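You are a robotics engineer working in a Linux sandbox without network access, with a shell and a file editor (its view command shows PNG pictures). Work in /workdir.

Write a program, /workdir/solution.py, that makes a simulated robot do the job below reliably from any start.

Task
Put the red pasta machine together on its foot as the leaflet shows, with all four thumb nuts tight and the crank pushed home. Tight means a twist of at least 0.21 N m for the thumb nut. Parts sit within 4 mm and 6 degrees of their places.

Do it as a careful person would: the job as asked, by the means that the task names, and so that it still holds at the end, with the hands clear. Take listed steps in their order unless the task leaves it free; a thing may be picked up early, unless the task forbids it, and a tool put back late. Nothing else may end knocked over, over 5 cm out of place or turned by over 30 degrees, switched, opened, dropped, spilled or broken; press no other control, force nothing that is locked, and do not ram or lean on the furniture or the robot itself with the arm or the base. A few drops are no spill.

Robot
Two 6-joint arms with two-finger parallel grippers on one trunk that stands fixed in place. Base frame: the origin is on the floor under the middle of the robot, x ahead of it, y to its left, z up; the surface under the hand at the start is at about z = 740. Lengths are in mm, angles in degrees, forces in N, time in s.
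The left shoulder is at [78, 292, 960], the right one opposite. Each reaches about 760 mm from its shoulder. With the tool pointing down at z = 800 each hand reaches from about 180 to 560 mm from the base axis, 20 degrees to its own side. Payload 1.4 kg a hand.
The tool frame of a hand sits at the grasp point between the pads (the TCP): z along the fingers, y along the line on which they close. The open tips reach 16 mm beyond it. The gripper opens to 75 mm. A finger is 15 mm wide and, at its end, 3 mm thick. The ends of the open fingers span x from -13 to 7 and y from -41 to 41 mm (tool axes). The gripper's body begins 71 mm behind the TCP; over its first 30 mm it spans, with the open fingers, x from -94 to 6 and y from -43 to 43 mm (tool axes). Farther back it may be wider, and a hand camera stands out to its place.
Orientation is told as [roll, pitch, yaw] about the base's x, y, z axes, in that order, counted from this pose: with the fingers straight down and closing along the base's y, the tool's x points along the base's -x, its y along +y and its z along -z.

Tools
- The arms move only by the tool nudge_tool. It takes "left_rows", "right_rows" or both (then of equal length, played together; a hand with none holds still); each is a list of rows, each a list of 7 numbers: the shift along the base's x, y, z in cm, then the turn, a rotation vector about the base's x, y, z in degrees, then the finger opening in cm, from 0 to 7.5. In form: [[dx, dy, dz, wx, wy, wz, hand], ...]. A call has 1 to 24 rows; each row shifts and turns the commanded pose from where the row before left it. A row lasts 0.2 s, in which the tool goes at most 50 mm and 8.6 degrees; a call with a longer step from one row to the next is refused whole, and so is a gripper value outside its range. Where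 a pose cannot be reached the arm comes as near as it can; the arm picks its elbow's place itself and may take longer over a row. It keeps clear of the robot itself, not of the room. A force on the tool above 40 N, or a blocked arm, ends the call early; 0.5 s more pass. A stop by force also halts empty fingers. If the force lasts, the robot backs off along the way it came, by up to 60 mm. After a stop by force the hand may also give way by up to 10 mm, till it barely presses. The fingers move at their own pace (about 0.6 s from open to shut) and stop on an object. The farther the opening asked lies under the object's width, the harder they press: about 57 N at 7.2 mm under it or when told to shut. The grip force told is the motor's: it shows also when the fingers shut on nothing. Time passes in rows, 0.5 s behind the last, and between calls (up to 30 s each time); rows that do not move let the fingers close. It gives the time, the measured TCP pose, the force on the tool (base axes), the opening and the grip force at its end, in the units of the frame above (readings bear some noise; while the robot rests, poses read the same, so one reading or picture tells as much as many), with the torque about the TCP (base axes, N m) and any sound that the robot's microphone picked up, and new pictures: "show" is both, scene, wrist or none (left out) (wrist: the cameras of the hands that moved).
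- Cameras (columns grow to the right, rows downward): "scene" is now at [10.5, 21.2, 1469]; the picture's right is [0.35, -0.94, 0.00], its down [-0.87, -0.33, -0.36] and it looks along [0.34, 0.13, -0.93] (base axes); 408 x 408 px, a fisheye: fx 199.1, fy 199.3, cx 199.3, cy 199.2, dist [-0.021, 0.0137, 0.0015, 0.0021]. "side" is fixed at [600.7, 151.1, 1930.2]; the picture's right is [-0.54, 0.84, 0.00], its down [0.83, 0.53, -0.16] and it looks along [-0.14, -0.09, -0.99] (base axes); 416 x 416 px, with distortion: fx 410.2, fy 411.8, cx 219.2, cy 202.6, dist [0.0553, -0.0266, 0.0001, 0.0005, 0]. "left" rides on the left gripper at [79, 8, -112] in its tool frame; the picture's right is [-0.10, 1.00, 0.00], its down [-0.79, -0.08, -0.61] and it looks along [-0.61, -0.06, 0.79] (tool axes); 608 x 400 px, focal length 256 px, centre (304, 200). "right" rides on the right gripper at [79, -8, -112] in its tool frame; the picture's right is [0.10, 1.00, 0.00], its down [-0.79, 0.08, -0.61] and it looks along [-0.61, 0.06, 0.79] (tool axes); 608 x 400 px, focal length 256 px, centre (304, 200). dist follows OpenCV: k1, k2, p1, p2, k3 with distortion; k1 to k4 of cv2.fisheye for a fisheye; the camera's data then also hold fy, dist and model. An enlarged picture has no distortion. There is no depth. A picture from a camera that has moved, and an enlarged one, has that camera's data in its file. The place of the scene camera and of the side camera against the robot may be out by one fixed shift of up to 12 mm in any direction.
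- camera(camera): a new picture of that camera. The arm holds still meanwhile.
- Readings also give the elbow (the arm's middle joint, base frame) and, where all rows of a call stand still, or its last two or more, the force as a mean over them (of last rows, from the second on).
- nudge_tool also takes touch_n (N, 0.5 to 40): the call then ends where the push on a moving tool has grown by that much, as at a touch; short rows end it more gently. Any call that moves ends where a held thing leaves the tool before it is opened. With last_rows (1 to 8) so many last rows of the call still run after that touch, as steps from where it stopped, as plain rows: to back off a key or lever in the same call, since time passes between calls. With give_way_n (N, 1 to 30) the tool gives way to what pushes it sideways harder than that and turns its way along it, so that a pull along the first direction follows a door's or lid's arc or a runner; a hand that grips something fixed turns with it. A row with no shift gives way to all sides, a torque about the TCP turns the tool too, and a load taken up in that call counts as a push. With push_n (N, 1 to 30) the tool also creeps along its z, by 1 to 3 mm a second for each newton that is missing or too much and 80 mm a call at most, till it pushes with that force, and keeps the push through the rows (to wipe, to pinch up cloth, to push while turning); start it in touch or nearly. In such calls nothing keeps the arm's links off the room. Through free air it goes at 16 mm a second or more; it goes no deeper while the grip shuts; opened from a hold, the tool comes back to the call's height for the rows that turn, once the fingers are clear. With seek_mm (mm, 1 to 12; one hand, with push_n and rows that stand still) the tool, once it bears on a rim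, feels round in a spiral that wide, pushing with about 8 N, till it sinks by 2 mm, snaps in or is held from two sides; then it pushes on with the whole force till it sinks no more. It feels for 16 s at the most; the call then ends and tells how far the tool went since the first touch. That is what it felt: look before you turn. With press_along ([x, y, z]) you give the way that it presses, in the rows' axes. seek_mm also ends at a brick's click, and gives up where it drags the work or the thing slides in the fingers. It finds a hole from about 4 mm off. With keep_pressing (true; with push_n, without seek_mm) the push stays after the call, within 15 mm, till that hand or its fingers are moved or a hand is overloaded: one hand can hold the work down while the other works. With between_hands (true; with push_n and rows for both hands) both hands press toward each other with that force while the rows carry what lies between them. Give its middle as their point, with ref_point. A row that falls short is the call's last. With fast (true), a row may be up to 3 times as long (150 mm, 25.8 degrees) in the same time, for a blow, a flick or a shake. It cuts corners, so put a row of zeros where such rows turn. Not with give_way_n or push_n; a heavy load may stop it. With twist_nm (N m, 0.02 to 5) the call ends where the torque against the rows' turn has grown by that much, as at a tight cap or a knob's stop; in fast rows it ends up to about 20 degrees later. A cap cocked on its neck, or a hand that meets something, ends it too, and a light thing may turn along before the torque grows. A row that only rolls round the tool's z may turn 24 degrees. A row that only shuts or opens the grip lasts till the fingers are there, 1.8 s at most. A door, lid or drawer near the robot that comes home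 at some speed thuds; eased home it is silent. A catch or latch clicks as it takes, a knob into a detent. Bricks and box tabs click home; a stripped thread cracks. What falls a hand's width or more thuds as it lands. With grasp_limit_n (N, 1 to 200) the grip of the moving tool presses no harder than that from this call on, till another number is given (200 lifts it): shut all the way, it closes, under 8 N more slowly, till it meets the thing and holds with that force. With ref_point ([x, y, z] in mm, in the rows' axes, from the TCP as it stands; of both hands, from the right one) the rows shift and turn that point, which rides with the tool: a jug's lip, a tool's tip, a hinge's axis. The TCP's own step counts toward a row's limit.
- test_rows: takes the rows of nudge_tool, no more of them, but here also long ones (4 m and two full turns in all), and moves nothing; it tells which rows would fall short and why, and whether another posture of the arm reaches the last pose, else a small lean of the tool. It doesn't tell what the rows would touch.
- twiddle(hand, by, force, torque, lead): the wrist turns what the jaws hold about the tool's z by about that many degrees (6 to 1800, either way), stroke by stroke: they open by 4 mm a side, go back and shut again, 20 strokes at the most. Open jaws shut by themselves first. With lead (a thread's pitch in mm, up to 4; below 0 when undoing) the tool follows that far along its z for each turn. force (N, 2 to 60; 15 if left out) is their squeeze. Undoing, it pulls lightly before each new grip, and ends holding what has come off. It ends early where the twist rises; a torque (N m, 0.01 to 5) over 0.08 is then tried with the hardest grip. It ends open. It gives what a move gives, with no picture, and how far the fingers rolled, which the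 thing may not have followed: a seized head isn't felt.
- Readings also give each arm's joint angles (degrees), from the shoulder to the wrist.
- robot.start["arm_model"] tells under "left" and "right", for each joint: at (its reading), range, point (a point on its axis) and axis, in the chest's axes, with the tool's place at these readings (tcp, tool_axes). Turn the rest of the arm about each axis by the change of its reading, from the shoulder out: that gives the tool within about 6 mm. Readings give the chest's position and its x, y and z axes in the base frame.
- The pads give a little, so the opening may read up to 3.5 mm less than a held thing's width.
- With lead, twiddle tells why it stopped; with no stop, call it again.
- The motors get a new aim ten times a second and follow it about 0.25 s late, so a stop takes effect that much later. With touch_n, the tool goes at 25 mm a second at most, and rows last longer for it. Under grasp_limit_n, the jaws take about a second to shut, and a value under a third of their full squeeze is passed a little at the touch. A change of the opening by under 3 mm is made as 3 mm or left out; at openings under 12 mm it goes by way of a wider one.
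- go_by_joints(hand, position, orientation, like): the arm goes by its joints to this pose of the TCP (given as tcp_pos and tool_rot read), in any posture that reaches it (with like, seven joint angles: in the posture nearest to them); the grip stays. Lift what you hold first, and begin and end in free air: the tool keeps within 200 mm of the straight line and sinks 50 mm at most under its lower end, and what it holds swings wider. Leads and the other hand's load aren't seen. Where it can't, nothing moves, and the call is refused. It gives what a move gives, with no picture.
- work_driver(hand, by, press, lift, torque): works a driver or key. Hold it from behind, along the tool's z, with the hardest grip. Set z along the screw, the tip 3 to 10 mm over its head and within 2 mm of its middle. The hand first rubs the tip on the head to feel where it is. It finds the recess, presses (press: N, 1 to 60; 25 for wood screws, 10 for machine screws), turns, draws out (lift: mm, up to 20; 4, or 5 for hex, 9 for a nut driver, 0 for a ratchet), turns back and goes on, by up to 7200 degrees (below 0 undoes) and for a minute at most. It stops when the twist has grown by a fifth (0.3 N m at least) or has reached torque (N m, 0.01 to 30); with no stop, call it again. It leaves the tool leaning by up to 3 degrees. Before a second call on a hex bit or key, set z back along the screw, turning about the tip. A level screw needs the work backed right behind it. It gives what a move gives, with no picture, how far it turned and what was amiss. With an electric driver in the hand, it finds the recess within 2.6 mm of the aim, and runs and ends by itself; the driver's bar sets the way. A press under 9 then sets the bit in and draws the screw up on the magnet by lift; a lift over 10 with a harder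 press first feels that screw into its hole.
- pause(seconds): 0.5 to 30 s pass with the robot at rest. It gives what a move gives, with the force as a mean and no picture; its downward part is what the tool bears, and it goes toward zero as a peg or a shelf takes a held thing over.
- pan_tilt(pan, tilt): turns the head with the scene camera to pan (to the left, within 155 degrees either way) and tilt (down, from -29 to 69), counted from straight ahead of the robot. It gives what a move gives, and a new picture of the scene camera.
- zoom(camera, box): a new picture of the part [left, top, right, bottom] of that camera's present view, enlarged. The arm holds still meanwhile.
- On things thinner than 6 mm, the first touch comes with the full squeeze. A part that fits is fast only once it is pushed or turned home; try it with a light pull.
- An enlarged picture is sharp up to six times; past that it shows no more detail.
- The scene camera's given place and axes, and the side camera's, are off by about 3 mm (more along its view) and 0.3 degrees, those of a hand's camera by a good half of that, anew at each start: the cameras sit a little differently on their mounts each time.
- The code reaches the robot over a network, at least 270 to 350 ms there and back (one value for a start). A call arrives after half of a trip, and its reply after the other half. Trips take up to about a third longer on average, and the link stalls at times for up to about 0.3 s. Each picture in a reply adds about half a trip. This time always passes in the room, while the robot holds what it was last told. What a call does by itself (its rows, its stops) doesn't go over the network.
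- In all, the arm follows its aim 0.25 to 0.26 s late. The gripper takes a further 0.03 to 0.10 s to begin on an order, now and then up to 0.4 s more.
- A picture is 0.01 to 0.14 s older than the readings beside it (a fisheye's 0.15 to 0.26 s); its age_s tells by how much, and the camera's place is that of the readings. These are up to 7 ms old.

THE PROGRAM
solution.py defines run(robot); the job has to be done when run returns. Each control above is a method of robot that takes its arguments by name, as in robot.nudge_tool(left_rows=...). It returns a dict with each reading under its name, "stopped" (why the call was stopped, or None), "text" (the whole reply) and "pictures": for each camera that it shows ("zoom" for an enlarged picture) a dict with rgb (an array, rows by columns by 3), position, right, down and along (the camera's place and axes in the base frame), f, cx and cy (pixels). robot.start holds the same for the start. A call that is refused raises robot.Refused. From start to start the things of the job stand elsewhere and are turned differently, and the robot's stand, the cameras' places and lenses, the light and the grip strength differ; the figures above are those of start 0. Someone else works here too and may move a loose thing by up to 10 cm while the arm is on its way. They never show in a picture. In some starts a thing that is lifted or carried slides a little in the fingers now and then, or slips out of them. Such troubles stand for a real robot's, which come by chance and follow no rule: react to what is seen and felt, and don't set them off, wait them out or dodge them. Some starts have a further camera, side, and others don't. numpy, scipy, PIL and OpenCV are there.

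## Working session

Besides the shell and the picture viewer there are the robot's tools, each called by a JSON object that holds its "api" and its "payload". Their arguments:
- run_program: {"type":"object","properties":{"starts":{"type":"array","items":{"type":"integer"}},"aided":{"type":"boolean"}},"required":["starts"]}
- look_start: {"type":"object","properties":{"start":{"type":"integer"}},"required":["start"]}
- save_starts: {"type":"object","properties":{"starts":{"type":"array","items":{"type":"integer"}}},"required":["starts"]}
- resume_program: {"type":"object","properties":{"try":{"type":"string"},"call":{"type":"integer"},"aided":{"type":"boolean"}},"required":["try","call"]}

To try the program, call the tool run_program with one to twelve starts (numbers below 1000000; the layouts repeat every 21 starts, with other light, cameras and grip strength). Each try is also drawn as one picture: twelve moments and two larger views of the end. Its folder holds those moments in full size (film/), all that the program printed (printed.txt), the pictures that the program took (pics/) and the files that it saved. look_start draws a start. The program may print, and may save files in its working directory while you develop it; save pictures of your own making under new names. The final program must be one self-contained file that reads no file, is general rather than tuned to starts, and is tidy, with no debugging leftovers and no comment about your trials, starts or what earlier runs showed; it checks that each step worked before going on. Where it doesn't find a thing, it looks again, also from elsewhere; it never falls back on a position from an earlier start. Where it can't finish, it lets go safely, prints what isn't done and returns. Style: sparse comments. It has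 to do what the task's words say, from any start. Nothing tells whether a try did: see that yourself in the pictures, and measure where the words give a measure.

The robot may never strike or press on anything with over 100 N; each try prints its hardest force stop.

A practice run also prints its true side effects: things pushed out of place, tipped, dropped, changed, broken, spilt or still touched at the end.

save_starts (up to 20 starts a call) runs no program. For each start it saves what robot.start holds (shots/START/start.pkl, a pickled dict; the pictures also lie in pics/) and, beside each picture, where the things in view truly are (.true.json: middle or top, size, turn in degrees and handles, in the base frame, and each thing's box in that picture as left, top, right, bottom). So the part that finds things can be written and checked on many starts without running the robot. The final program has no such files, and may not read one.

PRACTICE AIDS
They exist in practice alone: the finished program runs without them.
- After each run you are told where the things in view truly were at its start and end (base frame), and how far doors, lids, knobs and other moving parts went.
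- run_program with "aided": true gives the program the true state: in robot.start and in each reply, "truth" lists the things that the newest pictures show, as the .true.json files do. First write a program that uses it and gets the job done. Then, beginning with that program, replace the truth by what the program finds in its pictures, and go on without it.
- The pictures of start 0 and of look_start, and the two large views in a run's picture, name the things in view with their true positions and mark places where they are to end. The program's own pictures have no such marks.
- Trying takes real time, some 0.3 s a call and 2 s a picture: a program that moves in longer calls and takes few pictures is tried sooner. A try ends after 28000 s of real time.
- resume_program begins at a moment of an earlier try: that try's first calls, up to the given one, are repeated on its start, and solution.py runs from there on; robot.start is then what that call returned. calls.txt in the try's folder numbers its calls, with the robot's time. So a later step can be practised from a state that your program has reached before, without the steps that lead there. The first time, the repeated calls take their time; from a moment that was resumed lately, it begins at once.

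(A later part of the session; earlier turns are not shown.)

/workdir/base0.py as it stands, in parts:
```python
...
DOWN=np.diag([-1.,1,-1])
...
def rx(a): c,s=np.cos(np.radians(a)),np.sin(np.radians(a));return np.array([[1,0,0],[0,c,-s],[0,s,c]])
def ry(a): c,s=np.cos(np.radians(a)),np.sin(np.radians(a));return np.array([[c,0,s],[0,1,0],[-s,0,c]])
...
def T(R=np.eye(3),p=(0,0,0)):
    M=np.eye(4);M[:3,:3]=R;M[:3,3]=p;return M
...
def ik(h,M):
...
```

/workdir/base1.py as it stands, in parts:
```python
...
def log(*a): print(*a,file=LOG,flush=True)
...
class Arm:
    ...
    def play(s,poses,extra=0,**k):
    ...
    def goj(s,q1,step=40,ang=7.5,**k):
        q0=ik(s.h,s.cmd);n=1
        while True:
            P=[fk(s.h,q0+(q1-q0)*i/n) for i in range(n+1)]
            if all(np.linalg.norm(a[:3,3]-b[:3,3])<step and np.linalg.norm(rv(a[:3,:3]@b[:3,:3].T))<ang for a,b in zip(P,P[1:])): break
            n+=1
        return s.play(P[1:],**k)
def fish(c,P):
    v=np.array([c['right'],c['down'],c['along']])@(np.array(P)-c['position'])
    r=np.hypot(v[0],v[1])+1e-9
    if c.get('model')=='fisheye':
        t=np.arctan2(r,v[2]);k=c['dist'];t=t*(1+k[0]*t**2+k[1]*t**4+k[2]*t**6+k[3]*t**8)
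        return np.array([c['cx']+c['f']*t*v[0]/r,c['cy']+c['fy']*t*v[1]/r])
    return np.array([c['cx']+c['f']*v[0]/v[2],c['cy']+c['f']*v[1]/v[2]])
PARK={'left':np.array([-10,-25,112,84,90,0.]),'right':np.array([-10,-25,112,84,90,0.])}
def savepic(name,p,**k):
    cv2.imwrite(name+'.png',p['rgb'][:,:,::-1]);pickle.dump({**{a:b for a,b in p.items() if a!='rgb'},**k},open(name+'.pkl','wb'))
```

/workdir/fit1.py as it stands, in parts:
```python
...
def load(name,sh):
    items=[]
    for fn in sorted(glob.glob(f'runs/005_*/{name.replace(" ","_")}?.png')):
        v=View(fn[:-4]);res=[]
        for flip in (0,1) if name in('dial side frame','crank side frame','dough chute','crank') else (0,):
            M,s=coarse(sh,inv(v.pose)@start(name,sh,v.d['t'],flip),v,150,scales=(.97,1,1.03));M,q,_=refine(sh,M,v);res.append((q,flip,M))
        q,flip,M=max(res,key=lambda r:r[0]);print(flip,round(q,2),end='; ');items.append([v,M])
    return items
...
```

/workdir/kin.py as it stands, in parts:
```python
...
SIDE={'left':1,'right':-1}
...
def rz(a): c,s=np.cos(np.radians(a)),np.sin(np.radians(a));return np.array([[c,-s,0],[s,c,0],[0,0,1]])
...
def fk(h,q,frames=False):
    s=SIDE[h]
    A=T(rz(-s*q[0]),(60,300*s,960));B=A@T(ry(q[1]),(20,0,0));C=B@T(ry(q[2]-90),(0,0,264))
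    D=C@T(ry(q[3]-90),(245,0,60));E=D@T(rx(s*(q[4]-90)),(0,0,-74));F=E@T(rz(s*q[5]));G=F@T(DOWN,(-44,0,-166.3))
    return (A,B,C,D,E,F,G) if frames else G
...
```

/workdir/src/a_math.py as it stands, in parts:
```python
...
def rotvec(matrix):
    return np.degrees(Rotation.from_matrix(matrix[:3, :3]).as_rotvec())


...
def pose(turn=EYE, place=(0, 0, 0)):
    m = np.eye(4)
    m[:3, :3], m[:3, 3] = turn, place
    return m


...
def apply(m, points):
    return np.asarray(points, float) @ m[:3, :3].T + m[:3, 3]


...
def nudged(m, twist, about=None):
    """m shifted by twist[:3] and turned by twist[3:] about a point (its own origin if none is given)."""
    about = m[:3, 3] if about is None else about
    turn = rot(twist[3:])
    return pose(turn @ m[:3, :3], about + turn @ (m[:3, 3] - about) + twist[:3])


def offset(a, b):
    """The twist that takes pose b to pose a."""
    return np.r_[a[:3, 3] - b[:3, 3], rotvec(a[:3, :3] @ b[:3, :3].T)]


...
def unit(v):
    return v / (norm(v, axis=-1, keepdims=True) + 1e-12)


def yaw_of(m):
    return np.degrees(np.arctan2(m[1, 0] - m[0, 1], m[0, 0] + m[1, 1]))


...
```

View /workdir/v/a.png

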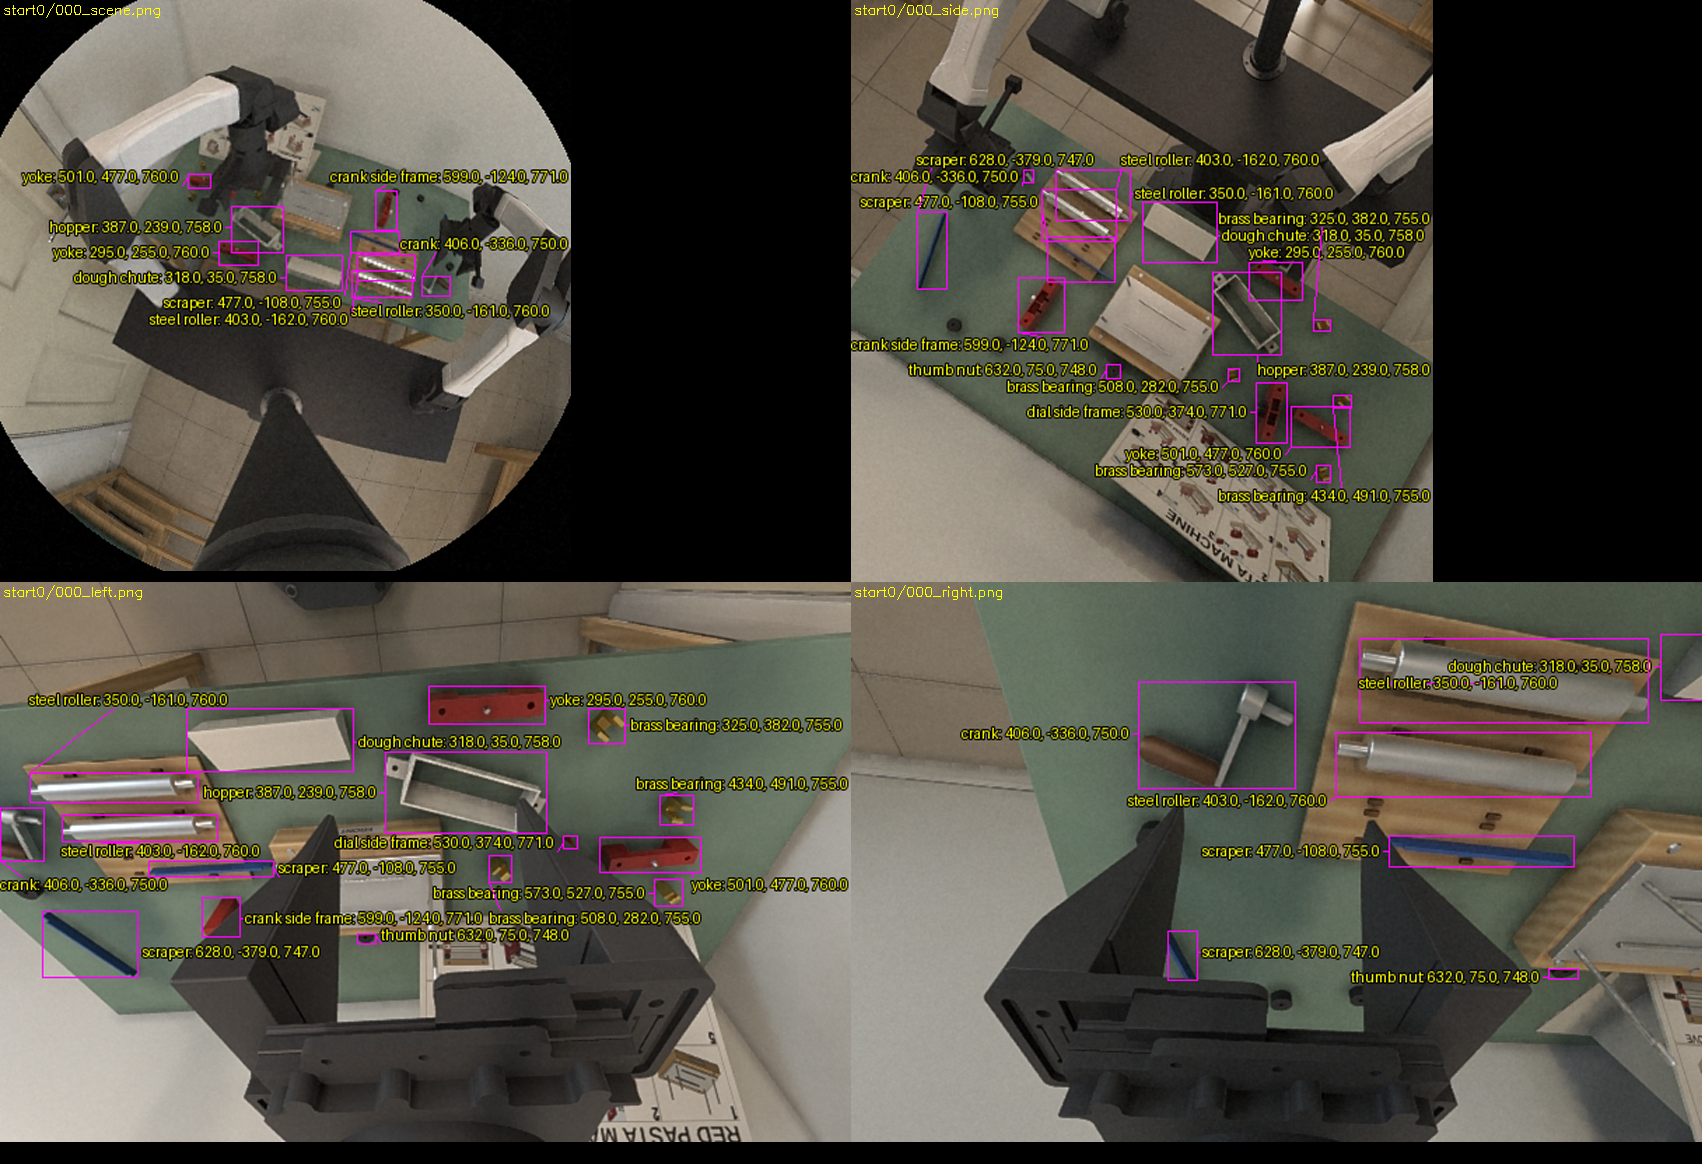

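```bash
cd /workdir; export OMP_NUM_THREADS=1 OPENBLAS_NUM_THREADS=1; cat > err1.py <<'E'
from fit0 import *
import kin
from scipy.optimize import least_squares
p,L=pickle.load(open('footfit2.pkl','rb'))
import collections
S=collections.defaultdict(list)
for path,m,q in L:
    st=path.split('/')[1];d=pickle.load(open(path+'.pkl','rb'))
    R=np.array([d['right'],d['down'],d['along']]).T;u,_,v=np.linalg.svd(R);C=pose(u@v,d['position'])
    if 'head' in path: S[st].append(('head',C,m,q,None,None,None));continue
    h='left' if 'left' in path else 'right';info=d['info'];qq=np.delete(info[h+'_joint angles'],2)
    Tm=pose(Rotation.from_euler('xyz',info[h+'_tool_rot'],degrees=True).as_matrix()@kin.DOWN,info[h+'_tcp_pos'])
    S[st].append((h,C,m,q,qq,Tm,d['qcmd']))
pickle.dump(dict(S),open('err.pkl','wb'))
for st,l in S.items():
    print(st)
    for h,C,m,q,qq,Tm,qc in l:
        F=C@m
        print(h[0],'%.2f'%q,F[:3,3].round(1),rotvec(F).round(1),'' if qq is None else (qq.round(0),offset(inv(Tm)@C,pose(EYE,(79,8 if h=='left' else -8,-112))).round(1)))
    break
E
python3 err1.py
```

```text
006_start3
h 0.78 [512.3  -4.2 789.5] [-0.3  0.5 -0. ] 
l 0.79 [516.2  -4.1 793.7] [-0.6 -0.2 -0.2] (array([ 40.,  -5., 116.,  32.,  94., -57.]), array([  0.5,  -0.2,  -0.2, -28.4, -31.4,  92. ]))
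l 0.80 [518.3  -2.8 792. ] [-0.8 -0.2  0. ] (array([ 32.,  13.,  96.,  41.,  84., -49.]), array([  0.9,  -1.4,   0.1, -28.2, -31.6,  91.4]))
l 0.82 [516.8  -4.  793. ] [-0.9 -0.   0.2] (array([ 40.,   2., 108.,  36., 102.,  73.]), array([  0.1,  -0.4,   0.3, -28.5, -31.1,  91.4]))
l 0.83 [518.9  -2.4 790.8] [-0.4 -0.5 -0.1] (array([ 27.,  28.,  64.,  68.,  76., -56.]), array([  0.6,   0.4,   0.5, -28.3, -31.7,  92. ]))
l 0.77 [517.9  -1.3 792.6] [-0.2 -0.1  0.1] (array([26., 28., 77., 50., 77., 10.]), array([  0.2,   0.5,   0.8, -28.4, -31.3,  91.6]))
l 0.82 [516.6  -4.5 793. ] [-0.5 -0.4 -0. ] (array([33., 14., 97., 38., 92., 45.]), array([ -0.4,  -0.6,   0.7, -28.7, -31.4,  91.4]))
l 0.83 [516.6  -4.9 792.7] [-0.  -0.6 -0.4] (array([ 34.,  45.,  40.,  82.,  84., -80.]), array([  0.2,  -0.3,   0.5, -28.3, -31.7,  91.9]))
l 0.80 [515.6  -6.1 793.3] [-0.9 -0.3 -0.2] (array([ 43.,  37.,  62.,  64., 109.,  50.]), array([  0.1,  -0.7,   0.5, -28.5, -31.3,  91.4]))
l 0.81 [517.7  -3.9 792.8] [-0.9 -0.1 -0.1] (array([38., 14., 87., 52., 98., 33.]), array([  0.7,   0.6,   1.1, -28.1, -31.4,  91.9]))
l 0.82 [518.1  -2.6 791. ] [-0.5 -0.4 -0.1] (array([ 31.,  47.,  41.,  77.,  79., -45.]), array([  0.3,   0.2,   0.3, -28.2, -31.6,  92.1]))
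l 0.76 [516.   -4.7 793.3] [-0.6 -0.3 -0. ] (array([37., 17., 94., 38., 97., 29.]), array([ -0. ,  -0.7,   0.4, -28.6, -31.4,  91.4]))
l 0.79 [518.1  -0.9 790.8] [-0.2 -0.3 -0.1] (array([19., 19., 82., 53., 70., -4.]), array([  0.9,   1.1,   0.5, -27.6, -31.5,  91.9]))
l 0.81 [515.6  -6.2 794. ] [-0.9 -0.2 -0.1] (array([ 43.,  14.,  98.,  42., 109., 100.]), array([ -0.4,  -0.9,   0.9, -28.8, -31.5,  91.3]))
l 0.80 [514.2  -6.1 792.9] [-0.9  0.  -0.2] (array([ 54.,  14.,  99.,  36., 115., -24.]), array([  1. ,  -0. ,   1.2, -28.2, -31.6,  92.3]))
r 0.84 [513.1   7.2 785.9] [-0.4 -0.2  0.8] (array([ 20.,  18.,  84.,  59.,  68., -98.]), array([ -0.1,   0.3,  -0.1, -30.6, -27.7,  80.9]))
r 0.81 [518.5   7.3 788.6] [-0.2 -0.1  0.3] (array([ 34.,   6., 109.,  31.,  84., -42.]), array([  0.5,   1.4,  -0. , -30.4, -28. ,  81.5]))
r 0.82 [520.3   6.1 788.4] [-0.2 -0.1  0.4] (array([34., 17., 88., 47., 87., -9.]), array([  0.8,   1.3,  -0.1, -30.3, -27.9,  81.5]))
r 0.83 [520.2   0.1 789.2] [0.2 0.1 0.2] (array([ 45.,   9., 106.,  35., 112.,  94.]), array([ -0. ,   0.6,  -0.1, -30.5, -28. ,  81.5]))
r 0.81 [521.4  -1.5 787.2] [-0.1  0.4  0.1] (array([ 39.,  25.,  80.,  51., 106.,  72.]), array([ -0.1,  -1.3,  -0.8, -30.2, -27.5,  80.6]))
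r 0.79 [515.8   8.7 788.1] [-0.1  0.1  0.4] (array([ 44.,  -2., 119.,  28., 100., -69.]), array([ -0.1,   0.4,  -0.3, -30.7, -27.6,  80.8]))
r 0.78 [518.6  -1.  786.5] [-0.2  0.4  0.5] (array([35., 42., 48., 75., 99., 84.]), array([  0.1,  -0.4,  -0.3, -30.3, -28. ,  81.3]))
r 0.82 [521.8   1.1 788.2] [-0.2  0.   0.2] (array([32., 14., 90., 48., 90., 35.]), array([  0.6,  -1.3,   0.2, -30.8, -27.5,  80.8]))
r 0.82 [520.4  -0.2 788.4] [-0.1  0.2  0.2] (array([ 38.,   8., 102.,  41., 100.,  84.]), array([  0.3,   0.3,   0.2, -30.5, -28. ,  81.4]))
r 0.79 [520.3   6.8 790.1] [-0.  -0.1  0.3] (array([ 43.,   4., 110.,  30., 101.,  -7.]), array([  0.5,   0. ,  -0. , -30.7, -27.6,  80.8]))
r 0.83 [515.3   4.9 786.4] [-0.4 -0.   0.5] (array([ 29.,  23.,  74.,  63.,  80., -84.]), array([ -0.1,   0.7,   0.2, -30.8, -27.6,  80.9]))
r 0.81 [519.4  -0.3 786.9] [-0.2  0.1  0.3] (array([32., 14., 97., 43., 94., 93.]), array([  0. ,  -0.5,  -0.3, -30.5, -27.8,  81.1]))
r 0.79 [519.9  -2.  785.5] [-0.2  0.4  0.3] (array([31., 39., 52., 71., 93., 75.]), array([  0.2,  -1.9,  -0.6, -30.1, -27.8,  80.8]))
r 0.80 [518.5   6.4 787.3] [-0.1 -0.4  0.4] (array([ 27.,  27.,  78.,  54.,  75., -49.]), array([  0.5,   0.2,   0.2, -30.6, -27.6,  80.8]))
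```

```bash
cd /workdir; export OMP_NUM_THREADS=1 OPENBLAS_NUM_THREADS=1; cat > err2.py <<'E'
from fit0 import *
import kin
from scipy.optimize import least_squares
S=pickle.load(open('err.pkl','rb'))
for st,l in S.items():
    print(st)
    for hh in ('head','left','right'):
        X=np.array([np.r_[(C@m)[:3,3],rotvec(C@m)] for h,C,m,q,*_ in l if h==hh and q>.7])
        print(hh,len(X),X.mean(0).round(1),X.std(0).round(1))
E
python3 err2.py; ls runs/006_start3; head -c 1500 runs/006_start3/calls.txt
```

```text
006_start3
head 1 [512.3  -4.2 789.5  -0.3   0.5  -0. ] [0. 0. 0. 0. 0. 0.]
left 14 [516.9  -3.9 792.6  -0.6  -0.3  -0.1] [1.3 1.6 1.  0.3 0.2 0.2]
right 14 [518.8   3.1 787.6  -0.2   0.    0.4] [2.4 3.8 1.3 0.1 0.2 0.2]
006_start6
head 1 [506.5 -43.9 794.3  -0.1   0.8  -0.1] [0. 0. 0. 0. 0. 0.]
left 13 [507.  -35.  773.5   1.7   4.    0.3] [2.9 2.7 5.  0.5 0.4 0.2]
right 14 [519.  -43.8 798.2   0.5  -1.3  -0.6] [3.2 2.3 2.9 0.4 0.4 0.2]
006_start12
head 1 [522.4  47.8 796.2  -0.3   0.   -0. ] [0. 0. 0. 0. 0. 0.]
left 14 [518.   48.6 791.3  -0.2   0.    0.2] [1.4 1.8 1.2 0.5 0.2 0.2]
right 14 [515.2  50.1 790.5   0.9   1.   -1.2] [1.5 2.7 1.6 0.3 0.3 0.2]
006_start18
head 1 [508.9   0.9 790.8  -0.3   0.9  -0.2] [0. 0. 0. 0. 0. 0.]
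left 13 [511.7  -4.  783.2  -1.2   2.2   0.4] [1.9 2.2 2.3 0.4 0.5 0.3]
right 14 [519.9   6.  798.5   0.5  -1.5  -0.2] [1.5 2.1 2.7 0.4 0.1 0.2]
cal_left0.pkl
cal_left0.png
cal_left1.pkl
cal_left1.png
cal_left10.pkl
cal_left10.png
cal_left11.pkl
cal_left11.png
cal_left12.pkl
cal_left12.png
cal_left13.pkl
cal_left13.png
cal_left2.pkl
cal_left2.png
cal_left3.pkl
cal_left3.png
cal_left4.pkl
cal_left4.png
cal_left5.pkl
cal_left5.png
cal_left6.pkl
cal_left6.png
cal_left7.pkl
cal_left7.png
cal_left8.pkl
cal_left8.png
cal_left9.pkl
cal_left9.png
cal_right0.pkl
cal_right0.png
cal_right1.pkl
cal_right1.png
cal_right10.pkl
cal_right10.png
cal_right11.pkl
cal_right11.png
cal_right12.pkl
cal_right12.png
cal_right13.pkl
cal_right13.png
cal_right2.pkl
cal_right2.png
cal_right3.pkl
cal_right3.png
cal_right4.pkl
cal_right4.png
cal_right5.pkl
cal_right5.png
cal_right6.pkl
cal_right6.png
cal_right7.pkl
cal_right7.png
cal_right8.pkl
cal_right8.png
cal_right9.pkl
cal_right9.png
calls.txt
film
film.png
fric.pkl
headfoot.pkl
headfoot.png
headright.pkl
headright.png
log.txt
pics
printed.txt
scene.pkl
scene.png
solution.py
1 1.9 s nudge_tool
2 3.6 s nudge_tool
3 5.3 s pan_tilt
4 5.9 s zoom
5 6.5 s zoom
6 9.4 s nudge_tool
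7 10.5 s nudge_tool
8 11.5 s nudge_tool
9 12.6 s nudge_tool
10 13.6 s nudge_tool
11 14.7 s nudge_tool
12 15.8 s nudge_tool
13 16.9 s nudge_tool
14 18.0 s nudge_tool
15 19.1 s nudge_tool
16 20.1 s nudge_tool
17 21.2 s nudge_tool
18 22.3 s nudge_tool
19 23.6 s nudge_tool
20 24.7 s nudge_tool
21 25.8 s nudge_tool
22 26.8 s nudge_tool
23 27.9 s nudge_tool
24 28.9 s nudge_tool
25 30.1 s nudge_tool
26 31.2 s nudge_tool
27 32.4 s nudge_tool
28 33.5 s nudge_tool
29 34.8 s nudge_tool
30 35.9 s nudge_tool
31 36.9 s nudge_tool
32 38.1 s nudge_tool
33 39.2 s nudge_tool
34 40.3 s nudge_tool
35 41.4 s nudge_tool
36 42.5 s nudge_tool
37 43.6 s nudge_tool
38 44.7 s nudge_tool
39 45.8 s nudge_tool
40 46.9 s nudge_tool
41 47.9 s nudge_tool
42 49.1 s nudge_tool
43 50.1 s nudge_tool
44 51.4 s nudge_tool
45 52.4 s nudge_tool
46 53.5 s nudge_tool
47 54.5 s nudge_tool
48 55.6 s nudge_tool
49 56.6 s nudge_tool
50 57.7 s nudge_tool
51 58.8 s nudge_tool
52 59.9 s nudge_tool
53 61.3 s nudge_tool
54 62.4 s nudge_tool
55 63.4 s nudge_tool
56 64.5 s nudge_tool
57 65.6 s nudge_tool
58 66.8 s nudge_tool
59 67.9 s nudge_tool
60 69.0 s nudge_tool
61 70.2 s nudge_tool
62 71.3 s nudge_tool
63 72.3 s nudge_tool
64 73.4 s nudge_tool
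65 74.5 s nudge_tool
66 75.6 s nudge_tool
67 76.7 s nudge_tool
68 77.8 s nudge_tool
69 78.9 s nudge_tool
70 80.0 s nudge_tool
71 81.0 s nudge_tool
72 82.2 s nudge_tool
73 83.3 s nudge_t
```

```bash
cd /workdir; export OMP_NUM_THREADS=1 OPENBLAS_NUM_THREADS=1; cat > err3.py <<'E'
from fit0 import *
import kin
from scipy.optimize import least_squares
S=pickle.load(open('err.pkl','rb'))
def grav(h,q):
    A,B,C,D,E,F,G=kin.fk(h,q,True);s=kin.SIDE[h]
    ms=[(1.4,apply(B,(0,0,132))),(1.0,apply(C,(122,0,55))),(.45,apply(D,(0,0,-40))),(.4,E[:3,3]),(.7,apply(G,(-30,0,-110)))]
    out=[]
    for k,(Fr,ax) in enumerate([(B,B[:3,1]),(C,C[:3,1]),(D,D[:3,1]),(E,s*E[:3,0]),(F,s*F[:3,2])]):
        out.append(sum(np.cross(p-Fr[:3,3],[0,0,-9.81e-3*m])@ax for m,p in ms[k:]))
    return np.r_[0,out]
def CAM(h):
    s=kin.SIDE[h];al=unit(np.array([-.61,-.06*s,.79]));r=np.array([-.1*s,1,0]);r=unit(r-al*(r@al));return pose(np.array([r,np.cross(al,r),al]).T,(79,8*s,-112))
for use in ((1,0,0,0),(1,1,0,0),(1,1,1,0),(1,1,1,1)):
  print(use)
  for st,l in S.items():
    obs=[(h,m,qq,qc,grav(h,qq),C,Tm) for h,C,m,q,qq,Tm,qc in l if h!='head' and q>.7]
    F0=l[0][1]@l[0][2];mean={h:None for h in kin.SIDE}
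    def res(x,raw=False):
        F=nudged(F0,x[:6]);r=[]
        for h,m,qq,qc,g,C,Tm in obs:
            y=x[6:].reshape(2,-1)[int(h=='right')]
            qe=qq+y[:6]+use[1]*y[12:18]*g+use[2]*y[18:24]*np.sign(qc-qq)+use[3]*y[24:30]*(qc-qq)
            Cm=kin.fk(h,qe)@nudged(CAM(h),y[6:12])
            r.append(offset(Cm@m,F)*[1,1,1,3,3,3])
        if raw: return np.array(r)
        pr=np.r_[[2.]*6,[2]*3,[.3]*3,[1]*6,[.3]*6,[.3]*6]
        return np.r_[np.ravel(r)/.4,x[6:]/np.tile(pr,2),x[:6]/[10,10,10,.1,.1,1]]
    F0=pose(rz(yaw_of(F0)),F0[:3,3])
    x=least_squares(res,np.zeros(66)).x;r=res(x,1)
    print(st,'rms',r.std(0).round(2),'foot',nudged(F0,x[:6])[:3,3].round(1))
    if use[1]:
      for y in x[6:].reshape(2,-1): print('   dq',y[:6],'cam',y[6:12],'\n      flex',y[13:18],*(['back',y[18:24]] if use[2] else []),*(['fr',y[24:30]] if use[3] else []))
E
python3 err3.py
```

```text
(1, 0, 0, 0)
006_start3 rms [1.29 1.06 0.8  0.5  0.5  1.07] foot [516.2   3.  782.2]
006_start6 rms [1.76 1.25 1.03 0.52 0.66 0.99] foot [519.3 -71.2 786.5]
006_start12 rms [1.34 0.97 1.19 0.64 0.86 1.04] foot [516.3  51.2 783.6]
006_start18 rms [1.17 1.31 0.72 0.67 1.06 1.  ] foot [515.3  -3.7 784. ]
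(1, 1, 0, 0)
006_start3 rms [1.24 1.02 0.76 0.49 0.53 1.06] foot [514.8   4.5 787.9]
   dq [-0.89 -1.05 -2.9   1.09 -0.34 -0.39] cam [-0.51 -0.85  2.67  0.14  0.01  0.05] 
      flex [ 0.09  0.61 -0.51 -1.33 -1.39]
   dq [ 0.14  0.32  0.96  0.52 -0.27  0.43] cam [ 4.72 -0.32 -0.87 -0.    0.01  0.01] 
      flex [-0.01 -0.3   0.71 -0.26 -0.06]
006_start6 rms [1.64 1.29 0.96 0.55 0.58 0.98] foot [515.  -70.2 793.6]
   dq [ 2.38 -1.9  -3.73 -2.44  0.09 -0.66] cam [-1.   -1.92  4.62  0.18  0.03  0.1 ] 
      flex [ 0.13  0.52  0.14 -1.22 -1.47]
   dq [-2.69 -1.32  0.65  1.95 -0.64 -0.09] cam [-1.01  1.28  1.68 -0.17 -0.11 -0.06] 
      flex [ 0.04  0.05 -0.02 -0.21 -0.1 ]
006_start12 rms [1.26 0.94 1.11 0.56 0.85 1.01] foot [515.4  52.  790.7]
   dq [-0.72 -0.23 -2.05  0.9  -0.58 -0.14] cam [ 1.28 -3.46 -1.38 -0.08 -0.27  0.17] 
      flex [ 0.04  0.38 -0.91 -3.27 -0.21]
   dq [ 0.35 -0.19 -3.2   0.77  0.39 -1.63] cam [-1.99  0.69  3.9  -0.07 -0.05 -0.06] 
      flex [ 0.04  0.37  0.66  0.41 -0.29]
006_start18 rms [1.   1.32 0.61 0.72 1.02 0.98] foot [514.8   3.5 789.7]
   dq [ 0.38 -2.35 -0.92 -0.45  1.73 -1.6 ] cam [ 3.14 -1.99 -0.8   0.06  0.03  0.14] 
      flex [ 0.13  0.31  0.25 -0.07 -0.82]
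   dq [-0.58  1.35  0.98  1.28 -0.99  0.27] cam [-0.56  0.97  4.38  0.13 -0.08 -0.04] 
      flex [-0.09 -0.31  0.49 -1.68 -0.73]
(1, 1, 1, 0)
006_start3 rms [0.7  0.55 0.62 0.39 0.43 0.46] foot [517.4   4.  784. ]
   dq [-0.95  0.33 -1.6   0.23 -0.33 -0.46] cam [-0.18 -0.64  0.86  0.01 -0.06  0.04] 
      flex [ 0.03  0.38 -0.39 -0.79 -0.36] back [-0.19  0.03  0.2   0.35 -0.01  0.2 ]
   dq [-0.1   1.16  1.26 -0.03 -0.4   0.18] cam [ 4.57 -0.5  -1.99 -0.07 -0.    0.01] 
      flex [-0.06 -0.25 -0.21 -0.07  1.47] back [-0.16  0.    0.08  0.11 -0.01  0.25]
006_start6 rms [1.18 0.97 0.91 0.56 0.6  0.48] foot [516.6 -69.6 789.8]
   dq [ 2.23 -1.16 -0.06 -3.56  0.09 -0.51] cam [-0.8  -2.02  4.22  0.18  0.04  0.11] 
      flex [ 0.07 -0.02  0.62 -0.21  0.04] back [-0.07 -0.1  -0.05  0.04  0.13  0.23]
   dq [-2.75 -0.37 -0.27  1.74 -0.76 -0.41] cam [-1.08  1.18  0.99 -0.23 -0.11 -0.06] 
      flex [-0.01  0.26 -0.95  0.34  1.02] back [-0.18  0.05  0.07  0.09 -0.02  0.19]
006_start12 rms [0.72 0.59 1.02 0.52 0.82 0.58] foot [517.9  52.7 785.9]
   dq [-0.89  0.9   1.15 -0.25 -0.55 -0.3 ] cam [ 1.68 -3.51 -2.01 -0.15 -0.35  0.18] 
      flex [-0.03 -0.11 -0.55 -3.05  1.51] back [-0.15 -0.04  0.16  0.32 -0.07  0.25]
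   dq [ 0.25  0.79 -2.13 -0.14  0.34 -1.75] cam [-2.2   0.47  2.65 -0.13 -0.06 -0.06] 
      flex [-0.01  0.31 -0.18  0.21  1.32] back [-0.11 -0.02  0.1   0.16  0.04  0.25]
006_start18 rms [0.59 0.79 0.6  0.67 0.99 0.51] foot [517.7   2.  783.2]
   dq [ 0.26 -1.04  0.5  -1.68  1.59 -1.7 ] cam [ 3.2  -2.08 -0.78 -0.03  0.01  0.15] 
      flex [ 0.06  0.16  0.11  0.36 -0.1 ] back [-0.08 -0.02  0.04  0.2   0.06  0.17]
   dq [-0.87  2.3   1.35  0.29 -1.02 -0.02] cam [-0.63  0.79  3.44  0.06 -0.08 -0.04] 
      flex [-0.14 -0.2  -0.34 -1.19  0.64] back [-0.16 -0.04  0.02  0.16  0.02  0.23]
(1, 1, 1, 1)
006_start3 rms [0.51 0.42 0.5  0.4  0.36 0.39] foot [518.1   3.3 783.5]
   dq [-0.96  0.5  -1.56  0.14 -0.4  -0.55] cam [ 0.03 -0.66  1.02  0.02  0.01  0.04] 
      flex [ 0.02  0.37 -0.49 -1.32 -0.02] back [-0.19 -0.08  0.07  0.24 -0.29  0.08] fr [0.   0.09 0.12 0.1  0.3  0.13]
   dq [-0.15  1.03 -0.24 -0.05 -0.31  0.19] cam [ 4.53 -0.54 -2.11 -0.1   0.01  0.02] 
      flex [-0.03  0.05 -0.46 -0.27  1.61] back [-0.19 -0.32 -0.22 -0.13 -0.37 -0.09] fr [0.13 0.23 0.29 0.23 0.38 0.29]
006_start6 rms [1.1  0.89 0.81 0.57 0.57 0.41] foot [515.9 -69.9 792.6]
   dq [ 2.35 -1.27  2.68 -3.58  0.2  -0.4 ] cam [-0.79 -1.97  3.44  0.24  0.06  0.1 ] 
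      flex [ 0.08 -0.58  1.28 -0.04  0.28] back [-0.06  0.07  0.18 -0.2   0.04 -0.07] fr [ 0.01 -0.16 -0.18  0.12  0.13  0.25]
   dq [-2.71 -0.7  -0.19  2.02 -0.69 -0.41] cam [-1.2   1.13  0.68 -0.27 -0.05 -0.06] 
      flex [ 0.01  0.2  -0.64  0.13  1.21] back [-0.28 -0.1  -0.15 -0.5  -0.35 -0.16] fr [0.34 0.11 0.21 0.36 0.42 0.36]
006_start12 rms [0.6  0.5  0.9  0.51 0.8  0.5 ] foot [518.2  52.6 784.3]
   dq [-0.86  0.88  1.21 -0.43 -0.42 -0.33] cam [ 1.81 -3.57 -1.39 -0.05 -0.31  0.19] 
      flex [-0.03 -0.07 -0.81 -2.55  1.4 ] back [-0.21  0.07  0.08 -0.11 -0.12  0.33] fr [ 0.17 -0.07  0.1   0.29  0.05 -0.07]
   dq [ 0.24  0.61 -2.43 -0.34  0.38 -1.68] cam [-2.17  0.35  3.4  -0.15 -0.03 -0.05] 
      flex [-0.    0.45 -0.58  0.26  1.62] back [-0.22 -0.35 -0.09 -0.14 -0.25 -0.38] fr [0.3  0.21 0.16 0.23 0.25 0.56]
006_start18 rms [0.43 0.66 0.52 0.65 0.99 0.45] foot [518.3   1.5 782.7]
   dq [ 0.26 -1.14 -1.15 -1.59  1.54 -1.8 ] cam [ 3.44 -2.11  0.1  -0.07  0.04  0.15] 
      flex [ 0.08  0.44 -0.    0.52  0.05] back [-0.02 -0.1  -0.06  0.25 -0.06  0.18] fr [-0.14  0.09  0.15  0.02  0.13  0.01]
   dq [-0.91  2.23  1.07  0.22 -0.97  0.02] cam [-0.65  0.7   4.06  0.07 -0.06 -0.03] 
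      flex [-0.13 -0.13 -0.37 -1.23  0.72] back [-0.22 -0.23 -0.15 -0.29 -0.37  0.02] fr [0.2  0.13 0.2  0.35 0.43 0.2 ]
```

```bash
cd /workdir; export OMP_NUM_THREADS=1 OPENBLAS_NUM_THREADS=1; cat > fr1.py <<'E'
import pickle,numpy as np,kin,cv2
from scipy.spatial.transform import Rotation as Ro
def plot(series,out,W=1500,H=190):
    im=np.full((H*len(series),W,3),255,np.uint8)
    for k,ss in enumerate(series):
        lo=min(np.min(s) for s in ss);hi=max(np.max(s) for s in ss)
        for g in np.arange(np.ceil(lo),hi): cv2.line(im,(0,int(k*H+H-8-(g-lo)/(hi-lo)*(H-16))),(W,int(k*H+H-8-(g-lo)/(hi-lo)*(H-16))),(225,225,225),1)
        for s,c in zip(ss,[(0,0,0),(0,0,255),(255,0,0),(0,160,0),(200,0,200)]):
            P=np.c_[np.arange(len(s))*(W-10)/len(s)+5,k*H+H-8-(np.array(s)-lo)/(hi-lo)*(H-16)].astype(np.int32);cv2.polylines(im,[P],False,c,1,cv2.LINE_AA)
            for p in P: cv2.circle(im,tuple(map(int,p)),2,c,-1)
    cv2.imwrite(out,im)
if __name__=='__main__':
    Q=[]
    for s in (3,6,12,18):
        rec=pickle.load(open(f'runs/006_start{s}/fric.pkl','rb'));c=np.array([r[1] for r in rec]);Q.append(np.array([np.delete(r[2]['right_joint angles'],2) for r in rec]))
    plot([[c[:,j]]+[q[:,j] for q in Q] for j in range(6)],'v/a.png')
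    print(rec[5][2])
E
python3 fr1.py
```

```text
{'right_tcp_pos': [473.9, -251.7, 898.6], 'right_tool_rot': [-0.5, -18.5, 9.3], 'right_contact_force': [-4.7, -1.0, 0.4], 'right_wrist_torque': [-0.03, 0.0, 0.03], 'right_gripper_width': 75.1, 'right_grip_force': 0.1, 'right_joint angles': [6.8, 26.1, 0.0, 90.5, 44.8, 89.7, -2.4], 'right_elbow': [194.9, -284.0, 1196.9], "right joints allow a turn about the tool's z of": [120.0, -120.0]}
```

View /workdir/v/a.png

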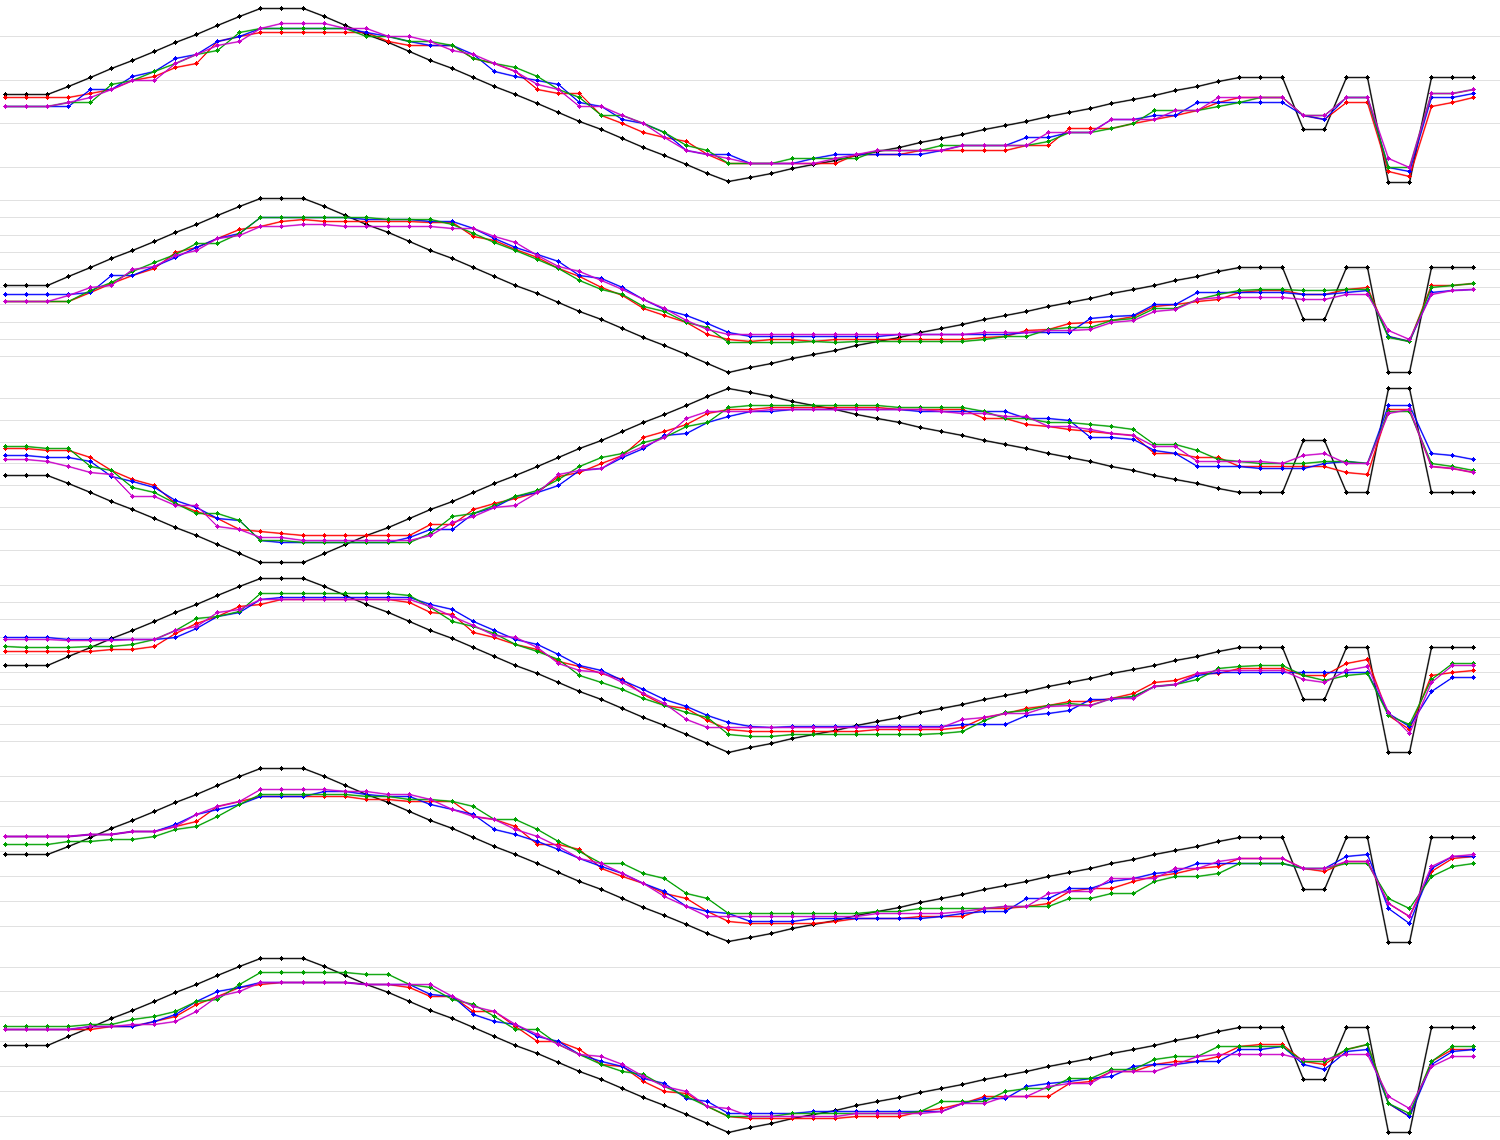

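```bash
cd /workdir; export OMP_NUM_THREADS=1 OPENBLAS_NUM_THREADS=1; cat > e7.py <<'E'
def zoomat(robot,cam,pic,P,half,name,**k):
    u=fish(pic,P);asp=pic['rgb'].shape[0]/pic['rgb'].shape[1];W,H=pic['rgb'].shape[1::-1]
    x=np.clip(u[0],half,W-half);y=np.clip(u[1],half*asp,H-half*asp)
    r=robot.zoom(camera=cam,box=[float(v) for v in(x-half,y-half*asp,x+half,y+half*asp)])
    savepic(name,r['pictures']['zoom'],**k);return r
def photos(robot,A):
    L,R=A['left'],A['right']
    for w in (7.5,5,2.5,0):
        R.w=w;r=R.play([R.cmd],extra=6)
        savepic(f'own{w}',robot.zoom(camera='right',box=[152,110,456,310])['pictures']['zoom'],w=r['right_gripper_width'],tool=R.now)
    R.w=7.5
    P=np.array([400,120,1000.])
    d=np.array([-np.sin(np.radians(8)),0,np.cos(np.radians(8))])
    Rr=rz(-8)@rx(84)@DOWN
    q=ik('right',T(Rr,P+[0,0,50]-Rr@d*400-Rr@[79,-8,-112]));log(q);R.goj(q)
    for k,(yaw,w) in enumerate([(0,7.5),(0,0),(-90,0),(-90,2.5),(-90,7.5),(60,7.5)]):
        L.w=w;M=T(rz(yaw)@DOWN,P);q=ik('left',M);log(q);L.goj(q,extra=6)
        pic=robot.camera(camera='right')['pictures']['right']
        zoomat(robot,'right',pic,P+[0,0,70],130,f'wide{k}',tool=L.now,w=w)
        zoomat(robot,'right',pic,P+[0,0,20],60,f'near{k}',tool=L.now,w=w)
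    c=robot.pan_tilt(pan=10,tilt=50)['pictures']['scene'];savepic('scene',c);zoomat(robot,'scene',c,P+[-100,50,100],90,'head')
def friction(robot,A,seed):
    rng=np.random.default_rng(seed);a=A['right'];rec=[]
    q0=ik('right',T(rz(25)@ry(-20)@rz(-25)@DOWN,(515,-130,940)));a.goj(q0)
    band=np.array([.42,1.75,1.25,1.3,1.0,.85]);mid=np.array([0,-.3,0,0,0,0])
    def run(kind,qs,**k):
        b=a.q();r=a.play([fk('right',q) for q in qs]);rec.append(dict(kind=kind,before=b,qs=np.array(qs),after=a.q(),r={k:v for k,v in r.items() if k.startswith('right')},**k))
    for i in range(50):
        q=a.q();s=np.sign(q0-q+rng.normal(0,.7,6));e=rng.uniform(-.2,1.2,6)*[.6,1,1,1,1,1]
        run('pulse1',[q+mid+s*(band+e),q+mid,q+mid],s=s,e=e)
    for i in range(40):
        q=a.q();s=np.sign(q0-q+rng.normal(0,.7,6));e=rng.uniform(-.2,1.2,6)*[.6,1,1,1,1,1]
        run('pulse3',[q+mid+s*(band+e)]*3+[q+mid+s*e.clip(0)],s=s,e=e)
    for i in range(25):
        t=q0+rng.normal(0,.5,6)*[.5,1,1,1,1,1];amp=np.linspace(1.9,.9,14)
        run('dither',[t+mid+band*x*(-1)**k for k,x in enumerate(amp)]+[t+mid],t=t)
    for i in range(15):
        t=q0+rng.normal(0,.5,6)*[.5,1,1,1,1,1];amp=np.linspace(1.35,.8,11)
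        run('dither2',[t+mid+band*x*(-1)**k for k,x in enumerate(amp) for _ in(0,1)]+[t+mid],t=t)
    pickle.dump(rec,open('fric.pkl','wb'))
def run(robot):
    A={h:Arm(robot,h) for h in SIDE};n=int(os.getcwd().split('start')[-1])
    for h in SIDE: A[h].goj(PARK[h])
    if n==19: photos(robot,A)
    else: friction(robot,A,n)
E
cat base0.py base1.py e7.py > solution.py; python3 - <<'E'
exec(open('/workdir/base0.py').read())
P=np.array([400,120,1000.]);d=np.array([-np.sin(np.radians(8)),0,np.cos(np.radians(8))]);Rr=rz(-8)@rx(84)@DOWN
M=T(Rr,P+[0,0,50]-Rr@d*400-Rr@[79,-8,-112]);print(M[:3,3],ik('right',M))
for yaw in(0,-90,60): print(ik('left',T(rz(yaw)@DOWN,P)))
E
```

```text
[ 383.89660753 -162.22001741 1087.65346706] [ -5.32792718  10.49773322 103.97871514  41.60360662   6.56611383
  24.06000773]
[25.11483489 37.96160986 49.17682705 92.86156309 90.         25.11483489]
[ 33.37783204  32.42263135  58.17219063  89.40517802  90.
 -56.62216796]
[21.40392852 27.21053955 66.15437098 86.63508947 90.         81.40392852]
```

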